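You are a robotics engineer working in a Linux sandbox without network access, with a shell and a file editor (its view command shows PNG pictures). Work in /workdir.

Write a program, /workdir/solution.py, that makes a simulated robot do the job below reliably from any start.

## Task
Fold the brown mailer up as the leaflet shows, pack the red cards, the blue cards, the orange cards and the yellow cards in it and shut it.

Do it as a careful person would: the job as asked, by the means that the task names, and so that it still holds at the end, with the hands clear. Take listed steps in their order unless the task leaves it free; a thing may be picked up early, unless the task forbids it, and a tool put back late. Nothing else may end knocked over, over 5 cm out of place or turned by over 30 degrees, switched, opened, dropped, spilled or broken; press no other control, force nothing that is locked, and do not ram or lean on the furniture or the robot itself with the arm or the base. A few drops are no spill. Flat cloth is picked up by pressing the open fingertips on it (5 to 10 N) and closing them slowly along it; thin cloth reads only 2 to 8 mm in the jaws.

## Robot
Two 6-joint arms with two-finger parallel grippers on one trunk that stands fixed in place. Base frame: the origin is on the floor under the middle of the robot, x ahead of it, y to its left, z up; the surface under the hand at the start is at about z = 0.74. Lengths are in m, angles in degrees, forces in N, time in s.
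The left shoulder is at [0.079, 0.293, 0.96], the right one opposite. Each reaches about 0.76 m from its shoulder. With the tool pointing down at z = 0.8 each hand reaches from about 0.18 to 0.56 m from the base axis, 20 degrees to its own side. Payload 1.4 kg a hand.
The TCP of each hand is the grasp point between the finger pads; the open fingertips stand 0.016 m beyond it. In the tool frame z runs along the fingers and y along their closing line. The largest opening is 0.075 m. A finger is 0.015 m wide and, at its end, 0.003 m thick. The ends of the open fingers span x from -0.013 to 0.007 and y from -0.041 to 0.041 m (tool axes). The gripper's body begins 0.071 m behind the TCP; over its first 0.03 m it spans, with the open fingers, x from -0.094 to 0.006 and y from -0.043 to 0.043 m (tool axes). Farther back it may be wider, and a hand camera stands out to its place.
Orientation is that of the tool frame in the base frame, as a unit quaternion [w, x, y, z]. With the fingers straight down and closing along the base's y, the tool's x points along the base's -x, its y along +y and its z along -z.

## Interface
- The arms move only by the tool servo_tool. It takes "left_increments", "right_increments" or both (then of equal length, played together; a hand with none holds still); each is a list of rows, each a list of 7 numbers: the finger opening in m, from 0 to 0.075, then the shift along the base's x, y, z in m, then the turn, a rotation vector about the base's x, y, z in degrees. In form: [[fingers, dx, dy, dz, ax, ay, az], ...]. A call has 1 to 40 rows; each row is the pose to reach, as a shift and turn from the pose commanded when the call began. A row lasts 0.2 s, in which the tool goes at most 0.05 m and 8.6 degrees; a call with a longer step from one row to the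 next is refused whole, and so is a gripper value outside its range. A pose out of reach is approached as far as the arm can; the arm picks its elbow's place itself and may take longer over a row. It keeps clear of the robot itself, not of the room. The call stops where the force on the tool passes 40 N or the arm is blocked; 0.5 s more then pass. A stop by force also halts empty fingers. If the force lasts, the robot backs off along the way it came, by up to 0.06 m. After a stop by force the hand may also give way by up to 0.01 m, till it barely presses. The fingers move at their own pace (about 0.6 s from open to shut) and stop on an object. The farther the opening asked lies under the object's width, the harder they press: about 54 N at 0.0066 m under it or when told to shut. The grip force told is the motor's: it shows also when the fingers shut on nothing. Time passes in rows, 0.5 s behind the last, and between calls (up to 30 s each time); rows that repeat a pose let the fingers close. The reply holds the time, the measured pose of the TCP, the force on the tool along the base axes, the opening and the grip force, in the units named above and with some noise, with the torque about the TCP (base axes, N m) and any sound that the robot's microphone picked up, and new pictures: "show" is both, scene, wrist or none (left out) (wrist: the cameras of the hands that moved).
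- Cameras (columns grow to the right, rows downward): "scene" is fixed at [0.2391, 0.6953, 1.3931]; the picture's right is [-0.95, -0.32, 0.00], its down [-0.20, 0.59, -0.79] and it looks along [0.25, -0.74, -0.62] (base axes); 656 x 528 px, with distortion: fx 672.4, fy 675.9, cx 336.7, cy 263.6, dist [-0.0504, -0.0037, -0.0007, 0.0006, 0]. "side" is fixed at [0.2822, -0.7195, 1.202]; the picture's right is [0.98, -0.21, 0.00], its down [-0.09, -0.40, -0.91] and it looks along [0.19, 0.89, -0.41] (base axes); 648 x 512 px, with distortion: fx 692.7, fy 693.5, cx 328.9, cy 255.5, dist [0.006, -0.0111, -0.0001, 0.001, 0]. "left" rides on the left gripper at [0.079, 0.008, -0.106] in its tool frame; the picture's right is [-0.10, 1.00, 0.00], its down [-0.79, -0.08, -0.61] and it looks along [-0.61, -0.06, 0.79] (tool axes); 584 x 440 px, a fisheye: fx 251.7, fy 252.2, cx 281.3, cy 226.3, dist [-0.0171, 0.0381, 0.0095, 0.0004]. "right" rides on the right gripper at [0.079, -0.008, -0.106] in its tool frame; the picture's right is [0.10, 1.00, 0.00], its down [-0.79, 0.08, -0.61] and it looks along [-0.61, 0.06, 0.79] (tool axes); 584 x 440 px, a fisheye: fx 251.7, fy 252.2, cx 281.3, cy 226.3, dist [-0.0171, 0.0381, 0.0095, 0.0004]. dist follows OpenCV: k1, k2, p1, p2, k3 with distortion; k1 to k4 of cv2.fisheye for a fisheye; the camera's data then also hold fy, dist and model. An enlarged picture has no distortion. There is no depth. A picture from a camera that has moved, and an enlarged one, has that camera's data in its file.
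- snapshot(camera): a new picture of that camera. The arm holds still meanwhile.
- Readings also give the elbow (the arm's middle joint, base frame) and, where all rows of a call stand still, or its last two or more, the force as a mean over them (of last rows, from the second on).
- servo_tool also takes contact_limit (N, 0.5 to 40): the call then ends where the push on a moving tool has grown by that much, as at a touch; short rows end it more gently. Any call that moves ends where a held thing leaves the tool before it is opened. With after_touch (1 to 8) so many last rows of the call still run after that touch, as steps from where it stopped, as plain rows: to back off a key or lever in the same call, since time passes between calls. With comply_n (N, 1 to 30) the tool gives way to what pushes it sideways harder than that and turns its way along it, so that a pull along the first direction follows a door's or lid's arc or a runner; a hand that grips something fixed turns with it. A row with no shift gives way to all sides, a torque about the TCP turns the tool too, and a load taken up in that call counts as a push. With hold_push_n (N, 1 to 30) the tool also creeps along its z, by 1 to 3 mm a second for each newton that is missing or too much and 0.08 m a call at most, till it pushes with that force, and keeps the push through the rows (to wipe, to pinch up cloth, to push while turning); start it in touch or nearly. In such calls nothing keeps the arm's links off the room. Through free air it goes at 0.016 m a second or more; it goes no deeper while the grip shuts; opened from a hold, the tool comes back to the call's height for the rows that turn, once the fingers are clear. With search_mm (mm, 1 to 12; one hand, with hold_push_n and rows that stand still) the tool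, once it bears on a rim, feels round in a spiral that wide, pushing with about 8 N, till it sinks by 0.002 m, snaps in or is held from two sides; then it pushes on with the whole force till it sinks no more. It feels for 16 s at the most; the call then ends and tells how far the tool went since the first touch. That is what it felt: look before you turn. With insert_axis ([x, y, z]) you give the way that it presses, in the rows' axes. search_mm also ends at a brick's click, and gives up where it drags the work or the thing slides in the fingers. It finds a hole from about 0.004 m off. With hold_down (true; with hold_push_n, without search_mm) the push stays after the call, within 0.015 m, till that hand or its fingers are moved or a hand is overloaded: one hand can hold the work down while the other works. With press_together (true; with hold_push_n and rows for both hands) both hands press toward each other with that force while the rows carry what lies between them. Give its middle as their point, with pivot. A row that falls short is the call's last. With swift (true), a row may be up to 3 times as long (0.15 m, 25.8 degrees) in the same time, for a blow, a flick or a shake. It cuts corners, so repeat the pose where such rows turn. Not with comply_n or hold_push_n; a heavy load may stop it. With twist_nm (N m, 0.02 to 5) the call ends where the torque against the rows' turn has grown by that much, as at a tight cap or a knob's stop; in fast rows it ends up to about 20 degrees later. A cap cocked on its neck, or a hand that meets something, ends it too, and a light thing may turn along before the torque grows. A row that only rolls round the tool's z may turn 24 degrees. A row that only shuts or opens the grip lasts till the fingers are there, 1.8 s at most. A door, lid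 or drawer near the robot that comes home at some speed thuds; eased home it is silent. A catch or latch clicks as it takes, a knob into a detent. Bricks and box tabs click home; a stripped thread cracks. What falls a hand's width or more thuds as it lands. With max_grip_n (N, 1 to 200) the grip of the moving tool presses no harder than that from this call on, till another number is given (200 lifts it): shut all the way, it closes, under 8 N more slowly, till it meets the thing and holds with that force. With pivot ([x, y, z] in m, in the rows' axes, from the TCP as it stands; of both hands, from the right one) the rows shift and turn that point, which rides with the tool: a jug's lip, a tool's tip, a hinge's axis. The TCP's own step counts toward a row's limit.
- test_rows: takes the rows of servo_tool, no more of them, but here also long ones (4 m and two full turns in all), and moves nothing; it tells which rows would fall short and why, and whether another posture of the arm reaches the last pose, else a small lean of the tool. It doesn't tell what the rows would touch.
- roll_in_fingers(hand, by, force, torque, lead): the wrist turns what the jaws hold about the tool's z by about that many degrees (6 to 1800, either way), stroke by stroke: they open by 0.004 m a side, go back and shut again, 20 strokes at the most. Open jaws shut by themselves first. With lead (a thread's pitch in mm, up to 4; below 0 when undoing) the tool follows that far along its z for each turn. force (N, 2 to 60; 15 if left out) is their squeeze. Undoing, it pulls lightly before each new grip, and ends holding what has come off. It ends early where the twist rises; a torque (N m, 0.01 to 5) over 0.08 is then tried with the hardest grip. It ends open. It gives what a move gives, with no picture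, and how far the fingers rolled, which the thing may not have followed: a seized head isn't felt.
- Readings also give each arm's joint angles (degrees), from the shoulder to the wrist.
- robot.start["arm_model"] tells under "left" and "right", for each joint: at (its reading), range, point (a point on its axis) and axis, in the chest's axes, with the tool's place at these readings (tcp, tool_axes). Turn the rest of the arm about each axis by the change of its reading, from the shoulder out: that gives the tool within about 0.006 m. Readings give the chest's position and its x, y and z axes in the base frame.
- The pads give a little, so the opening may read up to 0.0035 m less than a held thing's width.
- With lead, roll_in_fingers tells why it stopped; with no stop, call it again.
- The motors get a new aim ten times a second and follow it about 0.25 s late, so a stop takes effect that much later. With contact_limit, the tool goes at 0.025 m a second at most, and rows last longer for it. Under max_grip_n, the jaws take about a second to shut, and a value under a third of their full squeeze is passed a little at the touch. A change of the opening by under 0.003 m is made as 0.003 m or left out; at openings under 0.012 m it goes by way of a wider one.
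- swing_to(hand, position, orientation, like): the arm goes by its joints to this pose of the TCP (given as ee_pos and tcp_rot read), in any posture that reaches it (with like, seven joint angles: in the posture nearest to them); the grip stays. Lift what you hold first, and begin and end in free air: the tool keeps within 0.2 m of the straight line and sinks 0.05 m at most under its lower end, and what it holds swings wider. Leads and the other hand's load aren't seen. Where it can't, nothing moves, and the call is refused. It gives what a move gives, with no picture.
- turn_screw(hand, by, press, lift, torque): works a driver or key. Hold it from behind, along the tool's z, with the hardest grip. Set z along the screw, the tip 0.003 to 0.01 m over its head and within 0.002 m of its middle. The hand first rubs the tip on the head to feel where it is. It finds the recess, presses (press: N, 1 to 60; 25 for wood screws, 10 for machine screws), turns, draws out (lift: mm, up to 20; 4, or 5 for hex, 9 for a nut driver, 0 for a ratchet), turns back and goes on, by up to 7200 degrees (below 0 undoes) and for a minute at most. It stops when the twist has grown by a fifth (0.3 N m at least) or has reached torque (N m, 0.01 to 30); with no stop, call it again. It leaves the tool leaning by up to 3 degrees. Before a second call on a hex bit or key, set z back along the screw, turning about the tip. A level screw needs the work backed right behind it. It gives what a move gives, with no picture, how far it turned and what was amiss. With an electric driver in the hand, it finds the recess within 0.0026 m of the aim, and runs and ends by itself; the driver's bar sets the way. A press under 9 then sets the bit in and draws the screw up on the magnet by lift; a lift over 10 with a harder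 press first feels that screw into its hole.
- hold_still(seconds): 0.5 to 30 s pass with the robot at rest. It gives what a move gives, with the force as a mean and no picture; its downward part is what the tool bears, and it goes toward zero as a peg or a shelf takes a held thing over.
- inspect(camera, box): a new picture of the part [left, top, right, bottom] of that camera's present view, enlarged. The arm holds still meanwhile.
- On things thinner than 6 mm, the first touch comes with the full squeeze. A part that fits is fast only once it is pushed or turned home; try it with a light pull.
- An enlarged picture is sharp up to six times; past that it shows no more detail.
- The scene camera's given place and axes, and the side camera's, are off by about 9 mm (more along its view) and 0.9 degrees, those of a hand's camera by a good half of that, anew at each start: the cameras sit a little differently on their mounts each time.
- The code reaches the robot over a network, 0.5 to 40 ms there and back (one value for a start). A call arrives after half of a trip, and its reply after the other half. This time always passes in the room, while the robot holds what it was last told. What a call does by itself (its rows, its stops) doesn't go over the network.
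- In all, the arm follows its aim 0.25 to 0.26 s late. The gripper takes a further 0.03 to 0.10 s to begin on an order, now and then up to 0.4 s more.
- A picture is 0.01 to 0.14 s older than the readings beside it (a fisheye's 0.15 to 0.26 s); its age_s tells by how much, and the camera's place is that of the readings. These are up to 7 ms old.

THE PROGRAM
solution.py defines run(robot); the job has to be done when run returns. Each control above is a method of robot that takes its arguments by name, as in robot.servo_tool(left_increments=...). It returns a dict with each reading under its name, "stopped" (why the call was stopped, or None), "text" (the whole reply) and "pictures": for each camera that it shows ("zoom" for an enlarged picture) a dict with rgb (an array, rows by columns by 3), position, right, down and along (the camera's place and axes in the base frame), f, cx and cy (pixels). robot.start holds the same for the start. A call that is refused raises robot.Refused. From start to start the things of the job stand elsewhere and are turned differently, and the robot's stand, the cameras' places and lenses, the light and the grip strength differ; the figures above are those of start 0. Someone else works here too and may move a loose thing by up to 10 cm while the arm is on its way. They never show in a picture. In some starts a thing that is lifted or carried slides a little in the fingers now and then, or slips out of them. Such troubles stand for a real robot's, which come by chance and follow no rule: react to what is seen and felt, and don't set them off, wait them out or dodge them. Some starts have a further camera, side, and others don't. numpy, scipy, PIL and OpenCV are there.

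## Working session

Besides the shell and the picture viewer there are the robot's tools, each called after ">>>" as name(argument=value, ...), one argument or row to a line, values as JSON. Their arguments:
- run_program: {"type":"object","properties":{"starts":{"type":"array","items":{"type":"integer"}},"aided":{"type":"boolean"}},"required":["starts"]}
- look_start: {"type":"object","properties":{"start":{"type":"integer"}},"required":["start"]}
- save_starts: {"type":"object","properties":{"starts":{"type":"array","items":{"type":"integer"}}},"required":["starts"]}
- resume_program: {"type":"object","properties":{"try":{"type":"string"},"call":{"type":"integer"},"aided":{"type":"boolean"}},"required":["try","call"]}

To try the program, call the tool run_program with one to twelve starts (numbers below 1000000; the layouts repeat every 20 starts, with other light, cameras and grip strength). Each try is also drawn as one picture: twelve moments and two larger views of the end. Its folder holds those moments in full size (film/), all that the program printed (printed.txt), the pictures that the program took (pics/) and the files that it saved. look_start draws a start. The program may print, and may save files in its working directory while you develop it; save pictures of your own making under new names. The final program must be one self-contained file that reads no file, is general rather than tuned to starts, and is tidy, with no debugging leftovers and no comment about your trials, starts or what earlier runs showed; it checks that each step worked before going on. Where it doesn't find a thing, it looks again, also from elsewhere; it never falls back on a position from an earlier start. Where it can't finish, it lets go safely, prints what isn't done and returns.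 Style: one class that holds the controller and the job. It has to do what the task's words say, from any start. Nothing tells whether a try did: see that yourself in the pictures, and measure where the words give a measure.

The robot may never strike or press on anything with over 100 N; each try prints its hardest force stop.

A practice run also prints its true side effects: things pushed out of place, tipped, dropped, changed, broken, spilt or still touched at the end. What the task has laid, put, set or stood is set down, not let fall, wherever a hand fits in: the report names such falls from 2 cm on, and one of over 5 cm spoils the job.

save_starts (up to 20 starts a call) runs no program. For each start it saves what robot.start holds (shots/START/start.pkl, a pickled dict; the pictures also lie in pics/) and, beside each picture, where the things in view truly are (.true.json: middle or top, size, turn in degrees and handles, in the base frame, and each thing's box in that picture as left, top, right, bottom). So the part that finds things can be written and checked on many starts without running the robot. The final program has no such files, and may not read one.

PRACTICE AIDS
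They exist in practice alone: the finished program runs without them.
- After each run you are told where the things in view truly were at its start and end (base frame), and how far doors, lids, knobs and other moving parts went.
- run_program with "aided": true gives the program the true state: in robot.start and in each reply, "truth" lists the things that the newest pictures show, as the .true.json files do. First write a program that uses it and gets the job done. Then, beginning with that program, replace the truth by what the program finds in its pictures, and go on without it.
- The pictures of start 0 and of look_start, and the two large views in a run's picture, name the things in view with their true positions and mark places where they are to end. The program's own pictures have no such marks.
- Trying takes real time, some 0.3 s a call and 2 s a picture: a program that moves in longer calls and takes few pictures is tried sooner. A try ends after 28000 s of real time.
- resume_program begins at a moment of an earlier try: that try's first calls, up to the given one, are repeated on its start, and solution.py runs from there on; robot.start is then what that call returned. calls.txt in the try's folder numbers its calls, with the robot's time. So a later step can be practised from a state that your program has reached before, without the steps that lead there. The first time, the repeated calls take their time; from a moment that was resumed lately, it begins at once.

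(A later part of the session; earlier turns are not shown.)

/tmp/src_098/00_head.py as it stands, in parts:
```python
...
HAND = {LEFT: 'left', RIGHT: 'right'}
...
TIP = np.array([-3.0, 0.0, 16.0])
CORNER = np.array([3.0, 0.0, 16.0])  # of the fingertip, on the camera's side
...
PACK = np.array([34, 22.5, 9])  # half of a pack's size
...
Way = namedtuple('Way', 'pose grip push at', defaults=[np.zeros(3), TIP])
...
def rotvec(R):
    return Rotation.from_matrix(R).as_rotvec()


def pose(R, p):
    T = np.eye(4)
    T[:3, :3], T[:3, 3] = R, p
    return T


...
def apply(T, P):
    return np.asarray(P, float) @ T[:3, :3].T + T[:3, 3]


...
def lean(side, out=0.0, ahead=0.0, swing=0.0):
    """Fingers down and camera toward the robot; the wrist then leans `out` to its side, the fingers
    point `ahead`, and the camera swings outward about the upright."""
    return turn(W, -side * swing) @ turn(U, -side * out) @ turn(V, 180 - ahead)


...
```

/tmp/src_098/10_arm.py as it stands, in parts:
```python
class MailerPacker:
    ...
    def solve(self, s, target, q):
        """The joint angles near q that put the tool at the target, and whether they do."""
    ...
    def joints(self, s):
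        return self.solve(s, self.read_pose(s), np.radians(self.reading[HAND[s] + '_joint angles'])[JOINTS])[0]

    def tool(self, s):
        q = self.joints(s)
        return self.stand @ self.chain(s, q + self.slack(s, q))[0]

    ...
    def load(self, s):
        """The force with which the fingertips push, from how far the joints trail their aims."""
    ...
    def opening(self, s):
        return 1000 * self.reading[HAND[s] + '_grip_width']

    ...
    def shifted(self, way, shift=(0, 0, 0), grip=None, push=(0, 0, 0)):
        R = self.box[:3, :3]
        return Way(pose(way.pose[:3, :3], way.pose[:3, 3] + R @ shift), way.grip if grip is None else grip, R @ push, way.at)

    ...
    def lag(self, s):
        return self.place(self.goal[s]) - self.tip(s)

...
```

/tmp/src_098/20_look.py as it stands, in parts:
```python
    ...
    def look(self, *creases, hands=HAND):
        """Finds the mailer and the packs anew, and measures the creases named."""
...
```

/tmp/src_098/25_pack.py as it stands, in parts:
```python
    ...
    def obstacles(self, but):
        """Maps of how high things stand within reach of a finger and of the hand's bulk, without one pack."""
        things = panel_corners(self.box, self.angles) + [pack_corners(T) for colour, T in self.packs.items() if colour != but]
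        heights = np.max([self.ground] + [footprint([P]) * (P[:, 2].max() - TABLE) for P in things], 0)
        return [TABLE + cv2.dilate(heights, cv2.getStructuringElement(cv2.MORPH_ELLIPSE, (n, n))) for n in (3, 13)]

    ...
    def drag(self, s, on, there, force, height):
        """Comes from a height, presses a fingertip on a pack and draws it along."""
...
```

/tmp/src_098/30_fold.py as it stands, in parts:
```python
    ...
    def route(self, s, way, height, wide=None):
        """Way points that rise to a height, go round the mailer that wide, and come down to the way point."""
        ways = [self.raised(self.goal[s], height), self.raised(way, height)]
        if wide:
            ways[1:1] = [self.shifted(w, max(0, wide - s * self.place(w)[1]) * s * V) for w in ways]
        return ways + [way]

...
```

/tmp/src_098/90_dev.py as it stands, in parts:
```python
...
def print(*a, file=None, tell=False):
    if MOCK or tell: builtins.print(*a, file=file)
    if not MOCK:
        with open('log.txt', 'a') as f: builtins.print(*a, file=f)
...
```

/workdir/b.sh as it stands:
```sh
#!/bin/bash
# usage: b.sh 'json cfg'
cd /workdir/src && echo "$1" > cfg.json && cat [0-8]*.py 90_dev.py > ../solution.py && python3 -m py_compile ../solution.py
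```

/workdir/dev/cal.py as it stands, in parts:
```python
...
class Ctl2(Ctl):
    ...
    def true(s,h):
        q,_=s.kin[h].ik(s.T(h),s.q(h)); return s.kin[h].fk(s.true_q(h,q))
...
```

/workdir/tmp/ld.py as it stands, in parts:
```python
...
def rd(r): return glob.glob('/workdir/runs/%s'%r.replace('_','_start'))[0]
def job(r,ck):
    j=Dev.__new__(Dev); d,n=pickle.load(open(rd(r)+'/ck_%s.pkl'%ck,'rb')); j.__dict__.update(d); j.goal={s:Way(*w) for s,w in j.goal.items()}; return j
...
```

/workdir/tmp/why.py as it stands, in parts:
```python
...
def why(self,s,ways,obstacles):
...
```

```bash
cd /workdir && python3 tmp/sm.py 098 | cut -c1-1500
```

```text
42: <still 98.3> <calibration [12, 12] 5.7> . |cal=62| shift:b Pb . shift:r Pr .. |arr=128| wL11 wL97 |wing=177| flap69 wR11 wR95 |lid=266| . back72 front11 front21 front84 iL14 iR14 |walls=391| feL88 beL87 feR91 beR93 |ears=515| front84 lid-74 |side1=574| lid-73 |side2=618| Pr <WARN moved red [509. 185.] [429. -15.] #637> . Pb . Po <WARN moved orange [566. 117.] [369. -10.] #685> . Py op0.0 <WARN moved yellow [ 584. -269.] [ 459. -257.] #711> . Py <WARN moved yellow [ 459. -257.] [ 370. -108.] #733> . |packed=739| lid4 lid3 lid27 lid91 |end=841|
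46: <still 72.9> <calibration [12, 12] 6.9> . |cal=62| shift:r Pr . shift:y Py settle(3.4,5.1) . shift:y Py . shift:b Pb . |arr=144| settle(4.4,4.6) wL10 wL95 |wing=194| flap69 wR8 wR96 |lid=280| back73 front12 front22 front91 iL2 iL15 iR12 |walls=411| feL85 beL89 feR95 beR91 |ears=532| front86 lid-75 |side1=589| lid-74 |side2=635| Pr <WARN moved red [509. 287.] [425.  68.] #652> . shift:b Pb . Pb . Po <WARN moved orange [547. 225.] [364.  68.] #725> . Py . |packed=756| lid5 lid4 lid25 lid89 |end=857|
48: <still 47.9> <calibration [12, 12] 7.1> . |cal=62| shift:b Pb . shift:r Pr .. |arr=113| wL8 wL100 |wing=164| flap74 wR10 wR93 |lid=255| . back74 front11 front20 front90 iL14 iR13 |walls=377| feL88 beL89 feR91 beR91 |ears=503| front86 lid-75 |side1=564| lid-74 |side2=615| Pr <WARN moved red [543. 305.] [436.  73.] #636> . Pb op0.0 <WARN moved blue [ 574. -231.] [ 610. -302.] #654> . Pb .. Po . Py . |packed=750| lid4 lid3 lid25 lid90 |end=854|
50: <still 32.7> <calibration [12, 12] 6.7> . |cal=62| shift:y Py settle(3.2,5.3) settle(5.3,5.0) settle(8.9,5.2) settle(5.2,4.6) . shift:b Pb . shift:r Pr . |arr=130| wL11 wL98 |wing=183| flap70 wR11 wR98 |lid=273| back74 front15 front24 front92 iL14 iR4 iR14 |walls=404| feL84 beL91 feR87 beR91 |ears=531| front86 lid-74 |side1=593| lid-74 |side2=640| Pr <WARN moved red [557. 353.] [415.  94.] #657> . shift:y Py . Pb . Po <WARN moved orange [499. 305.] [360. 111.] #720> . Py .. |packed=771| lid5 lid4 lid24 lid89 |end=887| {settle(,) x7}
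51: <still 68.1> <calibration [12, 12] 6.4> . |cal=62| shift:r Pr ... |arr=110| wL11 wL96 |wing=160| flap66 wR10 wR95 |lid=246| . back75 . front14 front24 front89 iL13 iR14 |walls=392| feL84 feL96 beL86 feR91 beR92 |ears=544| front86 lid-74 |side1=607| lid-74 |side2=649| Pr <WARN moved red [470. 333.] [441. 108.] #666> . Pb(MOVED 4 6) op0.0 <WARN moved blue [ 539. -126.] [592. -52.] #683> . drag:b . Pb . Po <WARN moved orange [614. 322.] [382. 104.] #734> . drag:y settle(4.8,5.6) . Py . |packed=776| lid4 lid3 lid28 lid90 |end=881|
52: <still 88.6> <calibration [12, 11] 7.7> . |cal=62| .. |arr=87| wL11 wL98 |wing=137| flap60 wR10 wR89 |lid=231| . back73 front15 front25 front109 iL14 iR16 |walls=354| feL79 beL82 beL92 feR78 beR92 |ears=505| front81 lid-74 |side1=577| settle(3.1,6.6) lid-74 |side2=627| drag:r <WARN moved red [644. 204.] [709. 249.] #641> . drag:r <WARN moved red [643. 204.] [709. 249.] #656> . drag:r <WARN moved red [643. 204.] [710. 249.] #671> . drag:r <WARN moved red [647. 202.] [716. 253.] #701> .. shift:o Po .. Pr . Pb settle(2.8,6.9) settle(6.9,5.2) settle(5.2,5.2) . shift:o Po op58.5 . shift:o Po . <WARN moved orange [432. 272.] [410. 274.] #858> Po(MOVED -21 1) <WARN moved orange [410. 274.] [360.  97.] #872> . drag:y . Py . |packed=914| lid7 lid6 lid25 lid91 |end=1018| {settle(,) x15}
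54: <still 99.2> <calibration [12, 12] 5.7> . |cal=62| shift:b Pb settle(4.4,5.5) <WARN moved blue [ 576. -200.] [ 564. -198.] #81> . shift:r Pr .. |arr=129| wL11 wL93 |wing=179| flap68 wR11 wR94 |lid=268| back73 front15 settle(3.6,5.5) front25 front94 . iL14 iR14 |walls=403| feL86 beL90 feR92 beR91 |ears=536| front86 lid-74 |side1=598| lid-74 |side2=650| Pr <WARN moved red [497. 224.] [440.  29.] #668> . Pb . Po <WARN moved orange [568. 192.] [386.  26.] #714> . drag:y settle(6.1,6.3) settle(6.3,4.9) <WARN moved yellow [ 454. -218.] [ 634. -229.] #734> . drag:y STOP#738(right 40 N ) op0.0 lid-73 drag:y <WARN moved yellow [ 435. -192.] [ 629. -227.] #758> . drag:y . Py <WARN moved yellow [ 431. -215.] [390. -48.] #804> . |packed=810| lid2 lid1 lid27 lid92 |end=915| {lid x7}
55: <still 75.3> <calibration [10, 11] 6.7> . |cal=62| shift:b Pb . shift:r Pr .. |arr=112| wL11 wL99 |wing=165| flap68 wR11 wR92 |lid=254| back75 front15 front25 front83 iL7 iL12 iR15 |walls=384| feL88 beL88 feR90 beR92 |ears=510| front85 lid-75 |side1=572| lid-75 |side2=620| Pr <WARN moved red [564. 234.] [423. 113.] #640> . Pb . shift:o Po . Po <WARN moved orange [431. 282.] [363. 111.] #705> . Py . |packed=734| lid4 lid3 lid30 lid89 |end=840|
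57: <still 79.5> <calibration [12, 12] 5.9> . |cal=62| .. |arr=87| wL10 wL97 |wing=134| flap69 wR10 wR94 |lid=225| . back75 . front11 front22 front89 iL14 iR15 |walls=369| feL89 beL90 feR91 beR92 |ears=501| front88 lid-72 |side1=564| settle(3.3,4.6) settle(4.6,7.2) settle(7.2,4.7) lid-72 |side2=609| Pr <WARN moved red [535. 321.] [441. 113.] #627> . drag:b . Pb . shift:o Po . Po <WARN moved orange [433. 282.] [383. 116.] #709> . drag:y <WARN moved yellow [ 526. -120.] [ 731. -101.] #729> . drag:y <WARN moved yellow [ 527. -122.] [ 732. -101.] #746> . drag:y <WARN moved yellow [ 528. -122.] [ 733. -100.] #761> . <SETBACK 875 j.pack_all() the yellow cards are not in the mailer>
58: <still 85.9> <calibration [12, 12] 6.1> . |cal=62| drag:o <WARN moved orange [584. 106.] [646.  -9.] #75> . drag:o STOP#80(left 40 N ) <SETBACK 80 j.arrange() stopped in row 10 (left hand): the force on the tool passed its lim>
59: <still 79.2> <calibration [12, 12] 4.8> . |cal=62| shift:r Pr settle(4.2,4.6) . shift:b Pb .. |arr=134| wL11 wL94 |wing=186| flap71 wR10 wR97 |lid=272| back74 front14 . front23 front88 iL-0 iL5 iL16 iR14 |walls=427| feL86 beL92 feR90 beR92 |ears=561| front86 lid-74 |side1=622| lid-74 |side2=669| Pr <WARN moved red [556. 200.] [441.  75.] #686> . Pb . drag:o . Po settle(3.5,4.9) <WARN moved orange [503. 247.] [381.  77.] #754> . Py settle(4.6,6.6) . |packed=786| lid5 lid4 lid24 lid89 |end=890|
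61: <still 67.3> <calibration [12, 12] 6.3> . |cal=62| shift:b Pb . shift:r Pr settle(3.3,8.7) settle(8.7,9.7) .. |arr=130| wL8 wL100 |wing=175| flap67 wR11 wR91 |lid=268| back74 . front12 front21 front92 iL12 iR14 |walls=396| feL86 beL92 feR91 beR92 |ears=537| front86 lid-73 |side1=601| lid-72 |side2=647| Pr settle(3.5,4.9) <WARN moved red [640. 240.] [441.  19.] #668> . Pb . Po . Py . |packed=747| lid4 lid3 lid26(score0.21) lid89 |end=854|
```

```bash
cd /workdir && cat runs/098_start58/log.txt | cut -c1-300; tail -50 runs/098_start57/log.txt | cut -c1-260
```

```text
still 85.9
calibration [12, 12] 6.1
gauge [-15.   -4.2   0. ] -1.6 near [275. -52.]
#62 look 0.82 at [ 344. -147.] -2 err [-0.1  0.1] -0.0  {}
== checkpoint cal call 62
drag orange [646.1  -8.2] [583.9 105.9] (20, 42, 0)
WARN moved orange [584. 106.] [646.  -9.] #75
#77 look 0.83 at [ 344. -147.] -2 err [-0.3  0.1] -0.0  {}
drag orange [645.6  -9.3] [588.8 107.7] (20, 42, 0)
NOTE 80 ['stopped in row 10 (left hand): the force on the tool passed its limit at 40 N (the readings are from after the stop); the commanded pose is now the measured one']
STOPS 80 servo_tool ['stops so far: 1, the hardest at 40 N'] stopped in row 10 (left hand): the force on the tool passed its limit at 40 N (the readings are from after the stop); the commanded pose is now the measured one
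SETBACK 80 j.arrange() stopped in row 10 (left hand): the force on the tool passed its limit at 40 N (the readings are from after the stop); the commanded pose is now the measured one
END call 80 t 114
pick blue -1 22 [1.2 1.1]
settle 3.0 2.0
grasp 74 [0.  0.9 1.3]
opening 44.7
settle 2.5 2.0
opening 44.7
#665 look 0.49 at [408.  81.] -0 err [ 0.8 -0.6] -0.3 tL 84(+6) {}
inside ('red', [32.0, 34.0], -2) ('blue', [33.0, -37.0], -1)
shift orange [702.7 320.6] [432. 280.] 0.0
pick orange 1 37 [-2.1 -2. ]
settle 4.5 3.7
settle 3.7 3.5
settle 3.5 1.4
grasp 74 [ 0.4  1.6 -0.1]
opening 44.7
settle 5.6 2.2
settle 2.2 0.7
opening 44.7
#691 look 0.49 at [408.  80.] -0 err [ 0.5 -1. ] -0.2 tL 84(+6) {}
pick orange 1 22 [1.  0.9]
grasp 74 [-0.5 -0.   0.7]
opening 44.7
settle 4.1 2.6
settle 2.6 0.7
opening 44.7
WARN moved orange [433. 282.] [383. 116.] #709
#711 look 0.49 at [408.  81.] -0 err [ 0.5 -0.4] 0.1 tL 84(+6) {}
inside ('red', [32.0, 34.0], -3) ('blue', [33.0, -37.0], -1) ('orange', [-26.0, 34.0], 0)
drag yellow [ 729.7 -100.7] [ 525.6 -119.8] (20, 48, 0)
settle 5.1 3.4
WARN moved yellow [ 526. -120.] [ 731. -101.] #729
#731 look 0.49 at [409.  81.] -0 err [ 1.2 -0.4] 0.1 tL 84(+6) {}
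drag yellow [ 731.3 -100.7] [ 527.4 -121.7] (20, 48, 0)
settle 6.1 4.5
settle 4.5 2.9
WARN moved yellow [ 527. -122.] [ 732. -101.] #746
#748 look 0.51 at [409.  81.] -0 err [1.7 0. ] 0.1 tL 84(+6) {}
drag yellow [ 731.6 -100.6] [ 527.7 -121.8] (-20, 50, 25)
WARN moved yellow [ 528. -122.] [ 733. -100.] #761
#763 look 0.51 at [408.  81.] -0 err [ 0.8 -0.3] 0.1 tL 84(+6) {}
inside ('red', [32.0, 34.0], -3) ('blue', [32.0, -37.0], -1) ('orange', [-27.0, 34.0], 1)
inside ('red', [32.0, 34.0], -3) ('blue', [32.0, -37.0], -1) ('orange', [-27.0, 35.0], 0)
inside ('red', [32.0, 34.0], -2) ('blue', [33.0, -37.0], -1) ('orange', [-27.0, 35.0], 0)
inside ('red', [32.0, 34.0], -2) ('blue', [33.0, -37.0], -1) ('orange', [-27.0, 35.0], 1)
inside ('red', [32.0, 34.0], -2) ('blue', [33.0, -37.0], -1) ('orange', [-27.0, 35.0], 0)
inside ('red', [32.0, 34.0], -2) ('blue', [32.0, -37.0], 0) ('orange', [-27.0, 35.0], 0)
inside ('red', [31.0, 34.0], -3) ('blue', [32.0, -37.0], 0) ('orange', [-27.0, 35.0], 1)
inside ('red', [32.0, 34.0], -2) ('blue', [33.0, -37.0], -1) ('orange', [-27.0, 35.0], 0)
SETBACK 875 j.pack_all() the yellow cards are not in the mailer
END call 875 t 1420
```

```bash
cd /workdir && cat tmp/ld.py; grep -h -A3 "^drag" runs/09[678]_start*/log.txt /dev/null | head -0; for d in runs/09[5678]_start*; do awk -v d=$d '/^drag/{if(p)print p; p=d" "$0; next} /^WARN moved/{if(p)p=p" | "$0} /^NOTE/{if(p)p=p" | "substr($0,1,70)} /look/{if(p)print p; p=""} END{if(p)print p}' $d/log.txt; done | sed 's/runs\///; s/start//' | cut -c1-200
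```

```text
"""helpers: load a job from a checkpoint"""
import sys,pickle,glob; sys.path.insert(0,'/workdir')
import solution as S
from solution import *
import builtins; print=builtins.print
def rd(r): return glob.glob('/workdir/runs/%s'%r.replace('_','_start'))[0]
def job(r,ck):
    j=Dev.__new__(Dev); d,n=pickle.load(open(rd(r)+'/ck_%s.pkl'%ck,'rb')); j.__dict__.update(d); j.goal={s:Way(*w) for s,w in j.goal.items()}; return j
def logs(r,tag): return sorted(glob.glob(rd(r)+'/log_*_%s.pkl'%tag),key=lambda f:int(f.split('_')[-2]))
def ld(f): return pickle.load(open(f,'rb'))
def views_of(d): return [View(p,materials(p),e,pl) for p,e,pl in d[0]]
def pairs(r):
    num=lambda f:int(f.split('_')[-2]); T=logs(r,'truth')
    return [(f,t) for f in logs(r,'look') for t in T if 0<num(t)-num(f)<=2]
096_22 drag red [493.6 139.4] [488.8 169. ] (0, 25, 0)
096_29 drag red [625.9 191.9] [529.  232.4] (0, 25, 0)
096_29 drag red [555.5 231.4] [425.5 232.4] (35, 25, 0)
096_29 drag orange [636.4 231.4] [431.5 235.1] (35, 25, 0)
096_33 drag orange [564.3 189.7] [439.2 225. ] (0, 25, 0)
096_35 drag red [463.5 285. ] [451.9 312.7] (0, 25, 0)
096_35 drag red [459.1 307.8] [437.5 287. ] (0, 25, 0) | WARN moved red [438. 287.] [448. 291.] #1280
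096_35 drag yellow [ 584.2 -146. ] [ 430.3 -127.9] (0, 25, 0)
096_36 drag orange [686.2 130.8] [483.  158.3] (0, 42, 0)
097_34 drag blue [ 586.5 -192.9] [ 432.  -205.4] (0, 25, 0) | NOTE 618 ['stopped in row 14 (right hand): the force on the tool passe
097_34 drag blue [ 586.7 -192.5] [ 432.4 -207.1] (0, 25, 0) | WARN moved blue [ 432. -207.] [ 588. -193.] #633
097_34 drag blue [ 591.1 -190. ] [ 436.1 -186.8] (0, 25, 0) | WARN moved blue [ 436. -187.] [ 377. -203.] #655
097_34 drag yellow [ 657.3 -239. ] [ 454.  -212.9] (0, 25, 0) | NOTE 704 ['stopped in row 8 (right hand): the force on the tool passed
097_34 drag yellow [ 658.8 -240.2] [ 455. -218.] (0, 25, 0) | WARN moved yellow [ 455. -218.] [ 662. -241.] #719
097_34 drag yellow [ 662.2 -240.8] [ 458.  -222.8] (0, 42, 0)
097_38 drag orange [646.1  -8.3] [583.2 105.5] (-35, 20, 90)
097_38 drag red [561.4 103.8] [433.4 126.4] (20, 52, 0) | WARN moved red [433. 126.] [560. 104.] #609
097_38 drag red [560.4 103.9] [432.6 127.9] (20, 52, 0) | WARN moved red [433. 128.] [560. 104.] #618
097_38 drag red [559.7 104.1] [431.8 127.8] (20, 52, 0) | WARN moved red [432. 128.] [561. 103.] #627
097_38 drag red [561.2 103.5] [433.8 129.2] (20, 52, 0) | WARN moved red [434. 129.] [561. 103.] #649
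097_38 drag red [560.7 103.4] [433.1 128.2] (20, 52, 0) | WARN moved red [433. 128.] [559. 104.] #658
097_38 drag red [559.5 104. ] [431.9 128.9] (20, 52, 0) | WARN moved red [432. 129.] [560. 104.] #667
097_38 drag red [560.7 103. ] [433.4 129.2] (20, 52, 0) | WARN moved red [433. 129.] [561. 103.] #689
097_38 drag red [560.6 103.2] [433.1 128.2] (20, 52, 0) | WARN moved red [433. 128.] [561. 104.] #698
097_38 drag red [561.3 103.8] [433.9 129.4] (20, 52, 0) | WARN moved red [434. 129.] [561. 103.] #707
097_39 drag red [557.3 191.5] [435.3 236.4] (20, 52, 0) | WARN moved red [435. 236.] [558. 191.] #604
097_39 drag red [557.7 191.4] [435.8 236.6] (20, 52, 0) | WARN moved red [436. 237.] [558. 192.] #613
097_39 drag red [558. 192.] [435.8 236.5] (20, 52, 0) | WARN moved red [436. 236.] [557. 191.] #622
097_39 drag orange [700.9 218.5] [496.2 230.1] (0, 42, 0)
097_40 drag yellow [603.  -81.6] [ 551.7 -101.4] (0, 25, 0)
097_43 drag orange [560.2 113.9] [433.5 143. ] (0, 25, 0)
097_44 drag orange [564.9 192.4] [435.  198.1] (0, 25, 0)
098_51 drag blue [591.8 -52. ] [ 422.4 -112.9] (25, 25, 0)
098_51 drag yellow [679.9 -75.6] [ 480.8 -124.3] (0, 42, 0)
098_52 drag red [708.8 249.9] [643.6 203.6] (20, 42, 0) | WARN moved red [644. 204.] [709. 249.] #641
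098_52 drag red [708.8 249.3] [643.  203.6] (20, 42, 0) | WARN moved red [643. 204.] [709. 249.] #656
098_52 drag red [709.  249.2] [643. 204.] (20, 48, 0) | WARN moved red [643. 204.] [710. 249.] #671
098_52 drag red [711.1 249.5] [646.7 202. ] (20, 48, 0) | WARN moved red [647. 202.] [716. 253.] #701
098_52 drag red [716.1 253.5] [643.1 286.3] (0, 42, 0)
098_52 drag red [644.1 288.1] [439.6 274.4] (0, 25, 0)
098_52 drag yellow [ 657.9 -168.9] [ 455.6 -135.5] (0, 42, 0)
098_54 drag yellow [ 657.4 -239.1] [ 453.5 -217.6] (0, 25, 0) | WARN moved yellow [ 454. -218.] [ 634. -229.] #734
098_54 drag yellow [ 634.1 -229.2] [ 429.2 -223.9] (0, 25, 0) | NOTE 738 ['stopped in row 16 (right hand): the force on the tool passe
098_54 drag yellow [ 636.  -232.4] [ 435.1 -191.8] (0, 25, 0) | WARN moved yellow [ 435. -192.] [ 629. -227.] #758
098_54 drag yellow [ 630.2 -228. ] [ 425.7 -213. ] (0, 42, 0)
098_57 drag blue [ 608.7 -114. ] [ 428.8 -108. ] (0, 25, 0)
098_57 drag yellow [ 729.7 -100.7] [ 525.6 -119.8] (20, 48, 0) | WARN moved yellow [ 526. -120.] [ 731. -101.] #729
098_57 drag yellow [ 731.3 -100.7] [ 527.4 -121.7] (20, 48, 0) | WARN moved yellow [ 527. -122.] [ 732. -101.] #746
098_57 drag yellow [ 731.6 -100.6] [ 527.7 -121.8] (-20, 50, 25) | WARN moved yellow [ 528. -122.] [ 733. -100.] #761
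098_58 drag orange [646.1  -8.2] [583.9 105.9] (20, 42, 0) | WARN moved orange [584. 106.] [646.  -9.] #75
098_58 drag orange [645.6  -9.3] [588.8 107.7] (20, 42, 0) | NOTE 80 ['stopped in row 10 (left hand): the force on the tool passed 
098_59 drag orange [702.6 217.6] [499.5 245.2] (0, 42, 0)
```

```bash
cd /workdir && cat > tmp/mv.py <<'P'
"""mv.py run from to : the hands' state at each servo call"""
import sys; sys.path.insert(0,'/workdir/tmp')
from ld import *
def stream(r):
    with open(rd(r)+'/moves.pkl','rb') as h:
        while True:
            try: yield pickle.load(h)
            except EOFError: return
def states(r):
    j=job(r,'cal')
    for n,stack,reading,aim,drive,goal,box in stream(r):
        j.reading,j.aim,j.drive,j.goal,j.box=reading,aim,drive,{s:Way(*w) for s,w in goal.items()},box
        yield n,stack,j
if __name__=='__main__':
    r,a,b=sys.argv[1],int(sys.argv[2]),int(sys.argv[3]); hands=[int(x) for x in sys.argv[4:]] or HAND
    for n,stack,j in states(r):
        if a<=n<=b:
            for s in hands:
                T=j.tool(s); print(n,'/'.join(stack[-3:-1]),HAND[s][0],'tip',apply(T,TIP),'lag',j.box[:3,:3]@j.lag(s),'load',j.box[:3,:3]@j.load(s),'F',np.array(j.reading[HAND[s]+'_wrist_force']),'rot',np.degrees(rotvec(T[:3,:3]@j.goal[s].pose[:3,:3].T)),'q',np.degrees(j.joints(s)).round(),'op %.1f'%j.opening(s))
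P
python3 tmp/mv.py 098_57 716 728 -1; python3 tmp/mv.py 098_58 64 74 1; python3 tmp/mv.py 098_52 630 640 1;  python3 tmp/mv.py 098_52 705 716 1
```

```text
716 drag_pack/make_room r tip [381.3 -92.2 893.3] lag [-1.3 -2.8 -3.3] load [ 0.2 -0.1 -1.2] F [-0.3 -0.3  0.1] rot [ 0.2 -0.6 -0.1] q [ 30.  13. 108.  39.  83. -17.] op 74.5
717 drag_pack/drag r tip [ 732.9 -100.7  773.9] lag [-3.2 -0.1 -3.9] load [ 0.3  0.2 -0.5] F [-1.3  0.3  0.9] rot [-0.3 -0.1 -0.6] q [14. 82. 30. 20. 90. 25.] op 0.0
718 drag/settle r tip [731.2 -99.6 772.8] lag [-1.5 -1.2 -2.8] load [-0.2 -0.1 -0.1] F [2.4 1.8 0.8] rot [ 0.2 -0.5 -0. ] q [14. 80. 34. 18. 90. 25.] op 0.0
719 drag_pack/drag r tip [ 515.8 -125.4  746.7] lag [ 9.8  5.6 11.3] load [-2.6  0.1 -5.3] F [5.3 0.  1.5] rot [-1.2  1.8 -0.5] q [ 19.  42. 121. -28.  94.  28.] op 0.0
720 drag/catch_up r tip [ 516.1 -125.   746.7] lag [ 9.5  5.2 11.3] load [-1.4  0.7 -5.1] F [ 0.3 -1.   4.1] rot [-1.3  1.8 -0.5] q [ 19.  42. 121. -28.  94.  28.] op 0.0
721 drag/catch_up r tip [ 516.6 -124.6  746.9] lag [ 8.9  4.8 11.1] load [-0.2  1.3 -4.8] F [ 0.  -1.7  3.6] rot [-1.4  1.8 -0.3] q [ 19.  42. 121. -28.  94.  28.] op 0.0
722 drag/catch_up r tip [ 516.9 -124.2  747. ] lag [ 8.6  4.4 11. ] load [ 1.1  2.  -4.9] F [-1.4 -2.   2.5] rot [-1.4  1.9 -0.5] q [ 19.  42. 121. -27.  94.  28.] op 0.0
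723 drag/catch_up r tip [ 513.  -114.8  747.4] lag [12.6 -5.  10.6] load [ 3.1  1.3 -5.1] F [-1.2 -1.1  1. ] rot [-0.3  2.3  0.9] q [ 20.  42. 121. -27.  93.  29.] op 0.0
724 drag/catch_up r tip [ 521.8 -119.   751.6] lag [ 3.8 -0.9  6.4] load [ 2.7  0.7 -3.6] F [-1.2 -0.1  0.3] rot [-0.8  0.9 -0.1] q [ 20.  42. 120. -28.  94.  28.] op 0.0
725 drag_pack/drag r tip [ 525.7 -118.3  787.4] lag [-0.1 -1.5  0.6] load [-0.9 -0.6  1. ] F [-2.1  0.3 -2. ] rot [ 0.1 -0.  -0.2] q [ 19.  36. 120. -23.  93.  28.] op 0.0
726 look/park r tip [377.5 -93.5 888.9] lag [ 2.5 -1.5  1.1] load [ 0.2 -0.4  0.4] F [ 0.3 -0.3 -0.4] rot [0.1 0.1 0.2] q [ 30.  13. 109.  38.  83. -17.] op 74.8
64 drag_pack/drag l tip [646.7  -7.6 771.4] lag [-0.7 -0.7 -1.4] load [ 0.3 -0.2 -0.4] F [-5.   2.8  0.7] rot [-0.1 -0.1  0.1] q [25. 69. 53. 12. 93. 32.] op 0.0
65 drag_pack/drag l tip [573.3 108.2 743.8] lag [10.6 -2.3 14.2] load [-2.5  3.  -3.6] F [ 3.1 -2.9  3.3] rot [ 0.6  2.1 -0.3] q [ 16.  50.  98. -12.  86.  25.] op 0.0
66 drag/catch_up l tip [573.7 109.4 744. ] lag [10.2 -3.5 14. ] load [-0.6  2.3 -3.9] F [-1.5 -1.8  2.3] rot [0.7 2.5 0.1] q [ 16.  50.  98. -11.  86.  25.] op 0.0
67 drag/catch_up l tip [574.2 109.7 744.4] lag [ 9.7 -3.8 13.6] load [ 1.   1.7 -4. ] F [-0.4 -1.8  3.4] rot [0.8 2.5 0.2] q [ 16.  50.  98. -11.  86.  25.] op 0.0
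68 drag/catch_up l tip [575.1 111.3 744.4] lag [ 8.8 -5.3 13.6] load [ 2.4  1.  -3.9] F [-7.5 -0.7  4.1] rot [1.  2.4 0.4] q [ 16.  50.  98. -11.  86.  25.] op 0.0
69 drag/catch_up l tip [581.  114.1 745.5] lag [ 2.9 -8.2 12.5] load [ 1.5  0.4 -2.2] F [-0.6 -0.6  1.2] rot [1.7 1.1 1.3] q [ 16.  50.  97. -12.  88.  25.] op 0.0
70 drag/catch_up l tip [584.6 111.  748.1] lag [-0.7 -5.   9.9] load [ 0.6  0.1 -1.2] F [ 0.1 -0.4  0.3] rot [1.  0.2 1.1] q [ 16.  50.  97. -13.  87.  25.] op 0.0
71 drag_pack/drag l tip [582.6 104.2 785.3] lag [1.3 1.7 2.7] load [-0.9  0.7  1.1] F [ 1.5  0.5 -3.6] rot [-0.1  0.1  0. ] q [16. 45. 97. -8. 86. 25.] op 0.0
72 look/park l tip [324.9 105.4 890.1] lag [-1.1 -0.4 -0.1] load [-0.2 -0.1  0. ] F [ 0.6 -0.5 -0.4] rot [0.2 0.  0.2] q [ 32.   1. 122.  33.  82. -16.] op 74.8
630 drag/settle l tip [707.9 249.4 768.7] lag [0.9 0.6 1.3] load [-0.2  0.1  0.3] F [ 2.4 -0.4  0. ] rot [-0.1 -0.2 -0.3] q [-3. 71. 50. 19. 76. 12.] op 0.0
631 drag_pack/drag l tip [640.9 213.8 745.5] lag [  2.6 -10.3  12.5] load [-5.  -2.2 -2.7] F [2.9 2.  4.3] rot [1.4 0.5 1.1] q [ 2. 58. 83. -0. 82. 16.] op 0.0
632 drag/catch_up l tip [639.4 211.5 745.9] lag [ 4.1 -7.9 12.1] load [-3.8 -3.5 -3.3] F [2.1 3.4 4.5] rot [1.  1.  0.5] q [ 2. 58. 82.  0. 81. 16.] op 0.0
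633 drag/catch_up l tip [638.3 208.8 746.6] lag [ 5.2 -5.3 11.4] load [-2.6 -4.3 -3.9] F [6.5 3.  3.3] rot [0.5 1.4 0.3] q [ 2. 58. 82.  1. 80. 16.] op 0.0
634 drag/catch_up l tip [636.9 205.6 746.3] lag [ 6.7 -2.1 11.7] load [-1.6 -4.6 -3.9] F [-1.1  4.8  4.6] rot [ 0.1  1.6 -0.1] q [ 2. 58. 82.  1. 80. 16.] op 0.0
635 drag/catch_up l tip [635.2 199.4 746.1] lag [ 8.4  4.1 11.9] load [-0.6 -4.1 -3.9] F [-1.4  3.8  4.7] rot [ 0.2  1.9 -0.5] q [ 3. 58. 82.  1. 80. 16.] op 0.0
636 drag/catch_up l tip [634.8 196.8 746.5] lag [ 8.8  6.8 11.5] load [ 0.7 -3.  -4. ] F [-2.6  2.7  4.3] rot [-0.3  2.  -0.9] q [ 3. 58. 82.  2. 80. 16.] op 0.0
637 drag_pack/drag l tip [643.3 204.9 786.7] lag [ 0.3 -1.3  1.3] load [-0.2 -0.1  0.3] F [-3.7  0.8 -1.6] rot [-0.2  0.1  0.1] q [ 2. 53. 81.  5. 80. 16.] op 0.0
638 look/park l tip [370.7 236.4 889.3] lag [-1.5 -3.2  0.7] load [-0.3 -0.6  0.5] F [ 0.4 -0.2  0. ] rot [ 0.  -0.2  0.2] q [  4.   3. 120.  42.  75. -41.] op 75.1
705 drag_pack/drag l tip [718.1 250.7 772.4] lag [-2.1  2.8 -2.4] load [-0.4  0.3 -0. ] F [-3.7 -0.1 -0.2] rot [-0.  -0.8 -0.3] q [ 3. 74. 40. 27. 95.  3.] op 0.0
706 drag/settle l tip [718.6 253.9 772.6] lag [-2.5 -0.4 -2.6] load [-0.2 -0.1 -0.1] F [ 9.3 -0.3 -2. ] rot [-0.1 -0.4  0. ] q [ 2. 75. 38. 28. 95.  3.] op 0.0
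707 drag_pack/drag l tip [647.8 288.5 762.3] lag [-4.6 -2.2 -4.3] load [-3.5  0.6 -6.4] F [ 3.3 -0.8  5.9] rot [ 0.1 -1.   0. ] q [-1. 55. 81.  4. 93.  0.] op 0.0
708 drag/catch_up l tip [647.  288.  761.9] lag [-3.8 -1.7 -3.9] load [-4.   0.4 -6.5] F [3.9 0.2 7.4] rot [-0.  -1.  -0.1] q [-1. 55. 81.  4. 93.  0.] op 0.0
709 drag/catch_up l tip [646.6 287.8 762. ] lag [-3.5 -1.5 -4. ] load [-4.4  0.1 -6.7] F [ 5.2 -0.8  7.3] rot [ 0.  -0.9 -0.2] q [-1. 55. 81.  4. 93.  0.] op 0.0
710 drag_pack/drag l tip [643.1 287.4 785.6] lag [ 0.  -1.1  2.4] load [-0.7 -0.2  0.9] F [-4.7 -0.1 -1.2] rot [-0.1  0.2 -0.1] q [-1. 52. 80.  9. 93.  0.] op 0.0
711 look/park l tip [370.2 235.5 888.7] lag [-0.5 -2.5  1.3] load [-0.3 -0.4  0.8] F [1.5 0.4 0.4] rot [ 0.1 -0.1  0.1] q [  4.   3. 120.  42.  75. -41.] op 75.1
```

```bash
cd /workdir && python3 tmp/mv.py 098_54 720 775 -1 | grep -v park | cut -c1-220; python3 tmp/mv.py 098_58 78 81 1
```

```text
721 drag_pack/make_room r tip [ 381.7 -176.3  891.6] lag [-1.7 -0.6 -1.6] load [-0.1  0.  -0.5] F [ 0.5 -0.6 -0.5] rot [-0.2 -0.6 -0. ] q [ 17.   6. 115.  35.  76. -32.] op 74.6
722 drag_pack/drag r tip [ 652.5 -242.7  770.5] lag [ 4.9  3.6 -0.5] load [-0.2  0.4 -0.1] F [-3.  -0.7  0.8] rot [-0.6 -0.5 -0.3] q [ 6. 76. 28. 48. 93.  4.] op 0.0
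723 drag/settle r tip [ 651.3 -238.1  768.8] lag [ 6.1 -1.   1.2] load [ 0.1 -0.2  0. ] F [ 0.6  0.3 -0.7] rot [0.2 0.2 0.2] q [ 6. 78. 24. 51. 92.  4.] op 0.0
724 drag/settle r tip [ 652.7 -240.4  769.3] lag [4.7 1.3 0.7] load [ 0.1  0.1 -0. ] F [-1.  -0.4  0.8] rot [ 0.2  0.1 -0.4] q [ 6. 79. 23. 51. 92.  4.] op 0.0
725 drag/settle r tip [ 652.4 -238.1  767.1] lag [ 5.  -1.   2.9] load [-0.2 -0.2  0.5] F [ 1.9 -0.1  0.1] rot [-0.3  0.2  0.3] q [ 6. 79. 22. 52. 92.  4.] op 0.0
726 drag_pack/drag r tip [ 435.3 -219.2  742.8] lag [18.3  1.6 15.2] load [-2.7 -0.1  0.2] F [2.3 1.3 1.4] rot [-0.6  4.7  0.1] q [ 13.  34. 115.   9.  94.  10.] op 0.0
727 drag/catch_up r tip [ 435.4 -219.3  743.3] lag [18.1  1.7 14.7] load [-0.6  0.1 -1.1] F [ 1.6 -0.2  0.8] rot [-0.3  3.9  0. ] q [ 13.  33. 116.   8.  94.  10.] op 0.0
728 drag/catch_up r tip [ 448.5 -217.1  748. ] lag [ 5.1 -0.5 10. ] load [ 0.   0.2 -0.5] F [-0.3 -0.5  0. ] rot [ 0.1  1.3 -0.3] q [ 13.  33. 116.   6.  95.  10.] op 0.0
729 drag/catch_up r tip [ 456.2 -215.5  752.2] lag [-2.6 -2.1  5.8] load [ 0.2  0.  -0.9] F [ 0.9  0.4 -0.8] rot [ 0.4 -0.1 -0.3] q [ 13.  33. 115.   5.  95.  10.] op 0.0
730 drag_pack/drag r tip [ 454.2 -217.9  788.1] lag [-0.6  0.3 -0.1] load [-0.1  0.1  0.1] F [ 0.7  0.5 -2. ] rot [-0.2  0.1  0.1] q [ 13.  28. 114.  12.  95.  10.] op 0.0
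737 drag_pack/make_room r tip [ 380.2 -174.5  890.5] lag [-0.2 -2.4 -0.5] load [-0.  -0.5  0. ] F [ 1.1 -0.4  0.7] rot [0.1 0.2 0.1] q [ 17.   7. 115.  35.  76. -32.] op 75.0
738 drag_pack/drag r tip [ 626.1 -228.7  787.4] lag [  8.   -0.5 -17.4] load [ 4.4  0.3 -6.1] F [5.4 0.7 0.1] rot [-0.2 -0.6  0.3] q [ 7. 63. 50. 39. 93.  5.] op 0.0
739 insist/back_off r tip [ 624.2 -228.   787. ] lag [ 1.9 -0.7  0.4] load [ 0.3 -0.1 -0.2] F [-1.6 -1.1  0.6] rot [-0.   0.4 -0. ] q [ 7. 63. 50. 39. 93.  5.] op 12.0
740 insist/back_off r tip [ 610.1 -229.4  860.9] lag [0.8 0.7 0.6] load [0.1 0.1 0. ] F [-1.1 -0.5 -0.9] rot [ 0.1  0.3 -0.2] q [ 7. 55. 48. 49. 93.  5.] op 12.0
747 drag_pack/make_room r tip [ 376.1 -175.6  887.8] lag [ 3.9 -0.8  2.2] load [ 0.2 -0.3  0.6] F [ 0.3  0.4 -0.5] rot [-0.1  0.5 -0.3] q [ 17.   7. 116.  35.  76. -32.] op 74.8
748 drag_pack/drag r tip [ 639.4 -233.3  783.6] lag [ -3.4   0.9 -13.6] load [ 1.4  0.3 -3.3] F [-4.2 -0.3  2.5] rot [ 0.2 -1.6 -0. ] q [ 7. 67. 44. 40. 92.  4.] op 0.0
749 drag/settle r tip [ 639.9 -231.2  782.9] lag [ -3.9  -1.2 -12.9] load [ 1.5  0.  -3.1] F [1.2 0.  6.4] rot [ 0.  -0.8  0.1] q [ 7. 68. 41. 43. 93.  5.] op 0.0
750 drag_pack/drag r tip [ 416.8 -197.9  742.9] lag [18.3  6.1 15.1] load [-3.1  0.6 -0.4] F [ 3.6 -0.8  1.3] rot [-1.   3.7 -0.4] q [ 17.  32. 120.   7.  97.  15.] op 0.0
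751 drag/catch_up r tip [ 416.7 -194.8  743.4] lag [18.3  3.  14.6] load [-0.6  1.  -0.7] F [ 0.4 -1.   1. ] rot [-0.6  3.7  0. ] q [ 17.  32. 120.   7.  96.  15.] op 0.0
752 drag/catch_up r tip [ 429.4 -188.2  749. ] lag [ 5.6 -3.6  9. ] load [ 0.4  0.5 -0.7] F [-1.2  0.  -0.6] rot [1.2 1.2 0.1] q [ 17.  31. 119.   4.  95.  15.] op 0.0
753 drag/catch_up r tip [ 436.4 -188.4  751.3] lag [-1.4 -3.4  6.7] load [ 0.1  0.2 -0.2] F [1.1 0.6 0.3] rot [ 1.1 -0.2  0.1] q [ 17.  31. 119.   3.  96.  15.] op 0.0
754 drag_pack/drag r tip [ 432.8 -194.1  786.3] lag [2.2 2.3 1.7] load [0.1 0.3 0.3] F [-0.1  0.1 -0.7] rot [-0.1  0.6 -0.2] q [ 17.  26. 117.  12.  96.  14.] op 0.0
761 look_inside/make_room r tip [ 377.2 -176.8  887.8] lag [2.8 0.6 2.2] load [ 0.1 -0.1  0.6] F [-1.7 -0.1 -0.1] rot [-0.3  0.5 -0. ] q [ 17.   7. 115.  35.  76. -32.] op 75.0
762 attempt/look_inside r tip [410.   45.5 862.8] lag [ 2.3 -0.9 -0.2] load [ 0.4 -0.1 -0.2] F [-1.8 -2.  -1.2] rot [-0.3  0.5  0.2] q [44. 48. 58. 56. 92. 11.] op 75.0
766 attempt/tour r tip [ 298.2 -301.5  907.9] lag [1.8 0.3 2.1] load [0.1 0.1 1.5] F [4.2 1.8 0.5] rot [-0.1  0.6 -0.3] q [ -1.   1. 116.  58.  90.  -2.] op 75.0
767 attempt/tour r tip [ 298.4 -301.5  907.9] lag [1.6 0.3 2.1] load [0.  0.1 1.5] F [ 1.1  1.4 -0.6] rot [-0.1  0.6 -0.3] q [ -1.   1. 116.  58.  90.  -2.] op 75.0
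769 attempt/tour r tip [ 298.4 -301.5  907.9] lag [1.6 0.3 2.1] load [0.  0.1 1.5] F [ 1.3  0.5 -0.6] rot [-0.1  0.6 -0.3] q [ -1.   1. 116.  58.  90.  -2.] op 75.0
771 attempt/tour r tip [ 437.8 -282.4  907.6] lag [2.2 1.2 2.4] load [0.  0.2 0.8] F [-2.7 -0.8  0. ] rot [-0.1  0.5 -0.2] q [ 2. 21. 92. 51. 90.  1.] op 75.0
773 attempt/tour r tip [ 296.9 -301.2  907.8] lag [3.1 0.  2.2] load [ 0.3 -0.   1.5] F [1.5 0.8 0.7] rot [ 0.1  0.9 -0.4] q [ -1.   1. 116.  58.  90.  -2.] op 75.0
775 drag_pack/make_room r tip [ 296.9 -301.2  907.7] lag [3.1 0.  2.3] load [ 0.2 -0.   1.6] F [1.9 0.2 0.2] rot [ 0.1  0.9 -0.4] q [ -1.   1. 116.  58.  90.  -2.] op 75.0
78 drag_pack/make_room l tip [324.9 105.4 890.1] lag [-1.1 -0.4 -0.1] load [-0.2 -0.1  0. ] F [1.3 0.1 0. ] rot [0.2 0.  0.2] q [ 32.   1. 122.  33.  82. -16.] op 74.8
79 drag_pack/drag l tip [645.2  -8.3 770.6] lag [ 0.4 -1.  -0.6] load [ 0.5 -0.3 -0.5] F [-1.4 -0.7 -0.4] rot [-0.1  0.1  0.1] q [25. 69. 53. 12. 93. 32.] op 0.0
80 drag_pack/drag l tip [632.6  32.4 748.5] lag [-43.8  75.3   9.5] load [-27.1  21.3  18.9] F [-0.8  0.4 -0.2] rot [1.9 1.3 1.7] q [23. 64. 66.  5. 93. 30.] op 0.0
```

```bash
cd /workdir && cat > tmp/t1.py <<'P'
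import sys; sys.path.insert(0,'/workdir/tmp')
from why import *
j=job('098_57','side2'); T=j.packs['yellow']; j.packs.pop('blue'); ob=j.obstacles('yellow'); s=-1; print(T[:3,3], np.degrees(j.arm[-1]['range']), j.trim[-1], j.stand)
for tilt in ((0,42,0),(0,42,16),(0,45,16),(0,48,16),(0,50,16),(20,48,0),(-42,0,106),(-50,0,106),(-60,0,106),(-42,15,106),(42,0,-74),(55,0,-74)):
  for back in (0,6):
    R=lean(s,*tilt); on=Way(pose(R,apply(T,PACK[2]*W)+back*U-R@CORNER),0,np.zeros(3)); q,ok=j.solve(s,on.pose,j.joints(s)); print(tilt,back,np.degrees(q).round(),ok,why(j,s,j.route(s,j.shifted(on,10*W),150),ob))
P
python3 tmp/t1.py; python3 - <<'P'
import json,glob
for n in range(20):
    T={}
    for f in glob.glob('/workdir/shots/%d/pics/*.true.json'%n):
        d=json.load(open(f))
        for t in (d if isinstance(d,list) else d.get('things',d)): T[t['name']]=t
    import numpy as np
    print(n,*['%s(%d,%d)r%d'%(c[0],1000*t['centre'][0],1000*t['centre'][1],np.hypot(1000*t['centre'][0]-79,abs(1000*t['centre'][1])-293)) for c in('red','blue','orange','yellow') for t in [T.get(c+' cards')] if t])
P
```

```text
[ 729.5 -100.4  749. ] [[-148.  173.]
 [ -88.  118.]
 [   2.  175.]
 [ -88.   88.]
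 [   2.  178.]
 [-118.  118.]] [ 0.3 -0.  -0.  -4.4 -1.5 -0.2  7.6 -0.5 -4.6  0.  -0.  -0.3] [[ 1.  -0.  -0.  15. ]
 [-0.   1.  -0.   1.1]
 [ 0.   0.   1.  -1.1]
 [ 0.   0.   0.   1. ]]
(0, 42, 0) 0 [ 19.  82.  25.  32. 103.  14.] False [('j2', 7, -19, np.False_), ('j2', 8, -19, np.False_)]
(0, 42, 0) 6 [ 19.  82.  25.  32. 102.  14.] False [('j2', 7, 3, np.False_), ('j2', 8, 3, np.False_)]
(0, 42, 16) 0 [17. 82. 25. 31. 90.  1.] False [('j2', 7, -22, np.False_), ('j2', 8, -22, np.False_)]
(0, 42, 16) 6 [17. 83. 25. 31. 90.  0.] False [('j2', 7, -18, np.False_), ('j2', 8, -18, np.False_)]
(0, 45, 16) 0 [17. 83. 26. 26. 91.  1.] False [('j2', 8, 12, np.False_)]
(0, 45, 16) 6 [17. 83. 26. 26. 90.  0.] False [('j2', 8, 3, np.False_)]
(0, 48, 16) 0 [17. 90. 12. 30. 91.  0.] False [('j2', 8, 3, np.False_)]
(0, 48, 16) 6 [17. 83. 27. 22. 90.  0.] False [('j2', 8, 14, np.False_)]
(0, 50, 16) 0 [17. 83. 28. 19. 91.  0.] True []
(0, 50, 16) 6 [17. 90. 15. 26. 90.  0.] False [('j2', 8, -5, np.False_)]
(20, 48, 0) 0 [14. 80. 36. 13. 88. 24.] True []
(20, 48, 0) 6 [14. 84. 28. 17. 88. 24.] True []
(-42, 0, 106) 0 [ 21.  83.  32.  24.  94. -86.] True []
(-42, 0, 106) 6 [ 21.  88.  20.  30.  93. -86.] True [('j2', 8, -1, np.True_)]
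(-50, 0, 106) 0 [ 22.  75.  53.   2.  94. -86.] True []
(-50, 0, 106) 6 [ 21.  77.  49.   4.  94. -87.] True []
(-60, 0, 106) 0 [ 22.  74.  65. -19.  95. -87.] True []
(-60, 0, 106) 6 [ 21.  75.  62. -17.  95. -87.] True []
(-42, 15, 106) 0 [ 17.  78.  40.  20.  75. -90.] True []
(-42, 15, 106) 6 [ 16.  81.  33.  23.  75. -90.] True []
(42, 0, -74) 0 [12. 82. 33. 23. 87. 87.] True []
(42, 0, -74) 6 [12. 87. 23. 28. 87. 87.] True []
(55, 0, -74) 0 [12. 74. 61. -9. 87. 88.] True [('F', 8), ('B8', 8, -16, [651.0, -207.0, 799.0])]
(55, 0, -74) 6 [12. 75. 57. -8. 87. 88.] True [('B8', 8, -16, [657.0, -207.0, 799.0])]
0 r(475,251)r398 b(504,-171)r442 o(603,170)r538 y(604,-85)r564
1 r(454,152)r400 b(455,-247)r378 o(562,211)r489 y(541,-224)r467
2 r(499,140)r447 b(459,-262)r381 o(571,119)r521 y(593,-269)r514
3 r(448,149)r396 b(426,-285)r347 o(575,106)r530 y(560,-302)r481
4 r(392,205)r325 b(552,-226)r477 o(581,177)r515 y(477,-230)r402
5 r(421,218)r350 b(458,-214)r387 o(586,201)r515 y(581,-212)r508
6 r(435,255)r358 b(390,-210)r321 o(548,232)r472 y(532,-204)r461
7 r(397,191)r333 b(539,-239)r463 o(536,184)r469 y(403,-216)r333
8 r(372,279)r293 b(430,-209)r360 o(527,233)r452 y(503,-177)r439
9 r(623,177)r556 b(399,-230)r326 o(440,196)r373 y(471,-219)r398
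10 r(388,308)r309 b(381,-149)r334 o(500,298)r421 y(553,-80)r519
11 r(483,324)r405 b(544,-142)r488 o(629,314)r550 y(688,-86)r643
12 r(701,286)r622 b(578,-150)r519 o(571,296)r492 y(674,-137)r615
13 r(448,262)r370 b(540,-140)r485 o(552,206)r480 y(422,-175)r362
14 r(493,213)r421 b(595,-200)r524 o(585,191)r516 y(673,-243)r596
15 r(399,290)r320 b(432,-103)r400 o(512,303)r433 y(576,-145)r518
16 r(415,184)r353 b(430,-307)r351 o(685,132)r627 y(593,-160)r530
17 r(534,314)r455 b(600,-123)r548 o(699,310)r620 y(720,-112)r666
18 r(512,86)r479 b(488,-334)r411 o(655,3)r644 y(632,-323)r553
19 r(569,189)r500 b(342,-214)r274 o(704,225)r628 y(568,-185)r500
```

```bash
cd /workdir && cat > src/x1.txt <<'P'
for tilt in ((0,42,0),(0,46,0),(0,50,0),(8,42,0),(-35,0,90),(-42,0,90),(-50,0,90),(-58,0,90),(-42,15,90),(-42,-12,90),(-50,-20,90),(-50,10,90),(35,25,0),(50,30,0),(0,25,0),(0,10,0),(20,33,0)):
    T=j.packs['red']; s=1; R=lean(s,*tilt); d=-25*U if T[0,3]>515 else 25*U
    on,there=(Way(pose(R,apply(T,PACK[2]*W)+k*d-R@CORNER),0,np.zeros(3)) for k in (-0.2,0.8))
    j.drag(s,on,there,5,100); j.look(); print(tilt,d[0],(j.packs['red']-T)[:2,3].round(),tell=True)
P
./b.sh '{"truth":0,"steps":["j.find_blank()","j.survey(j.calibrate())","j.look()","@cal","<x1.txt"]}'
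```

```text
(no output)
```

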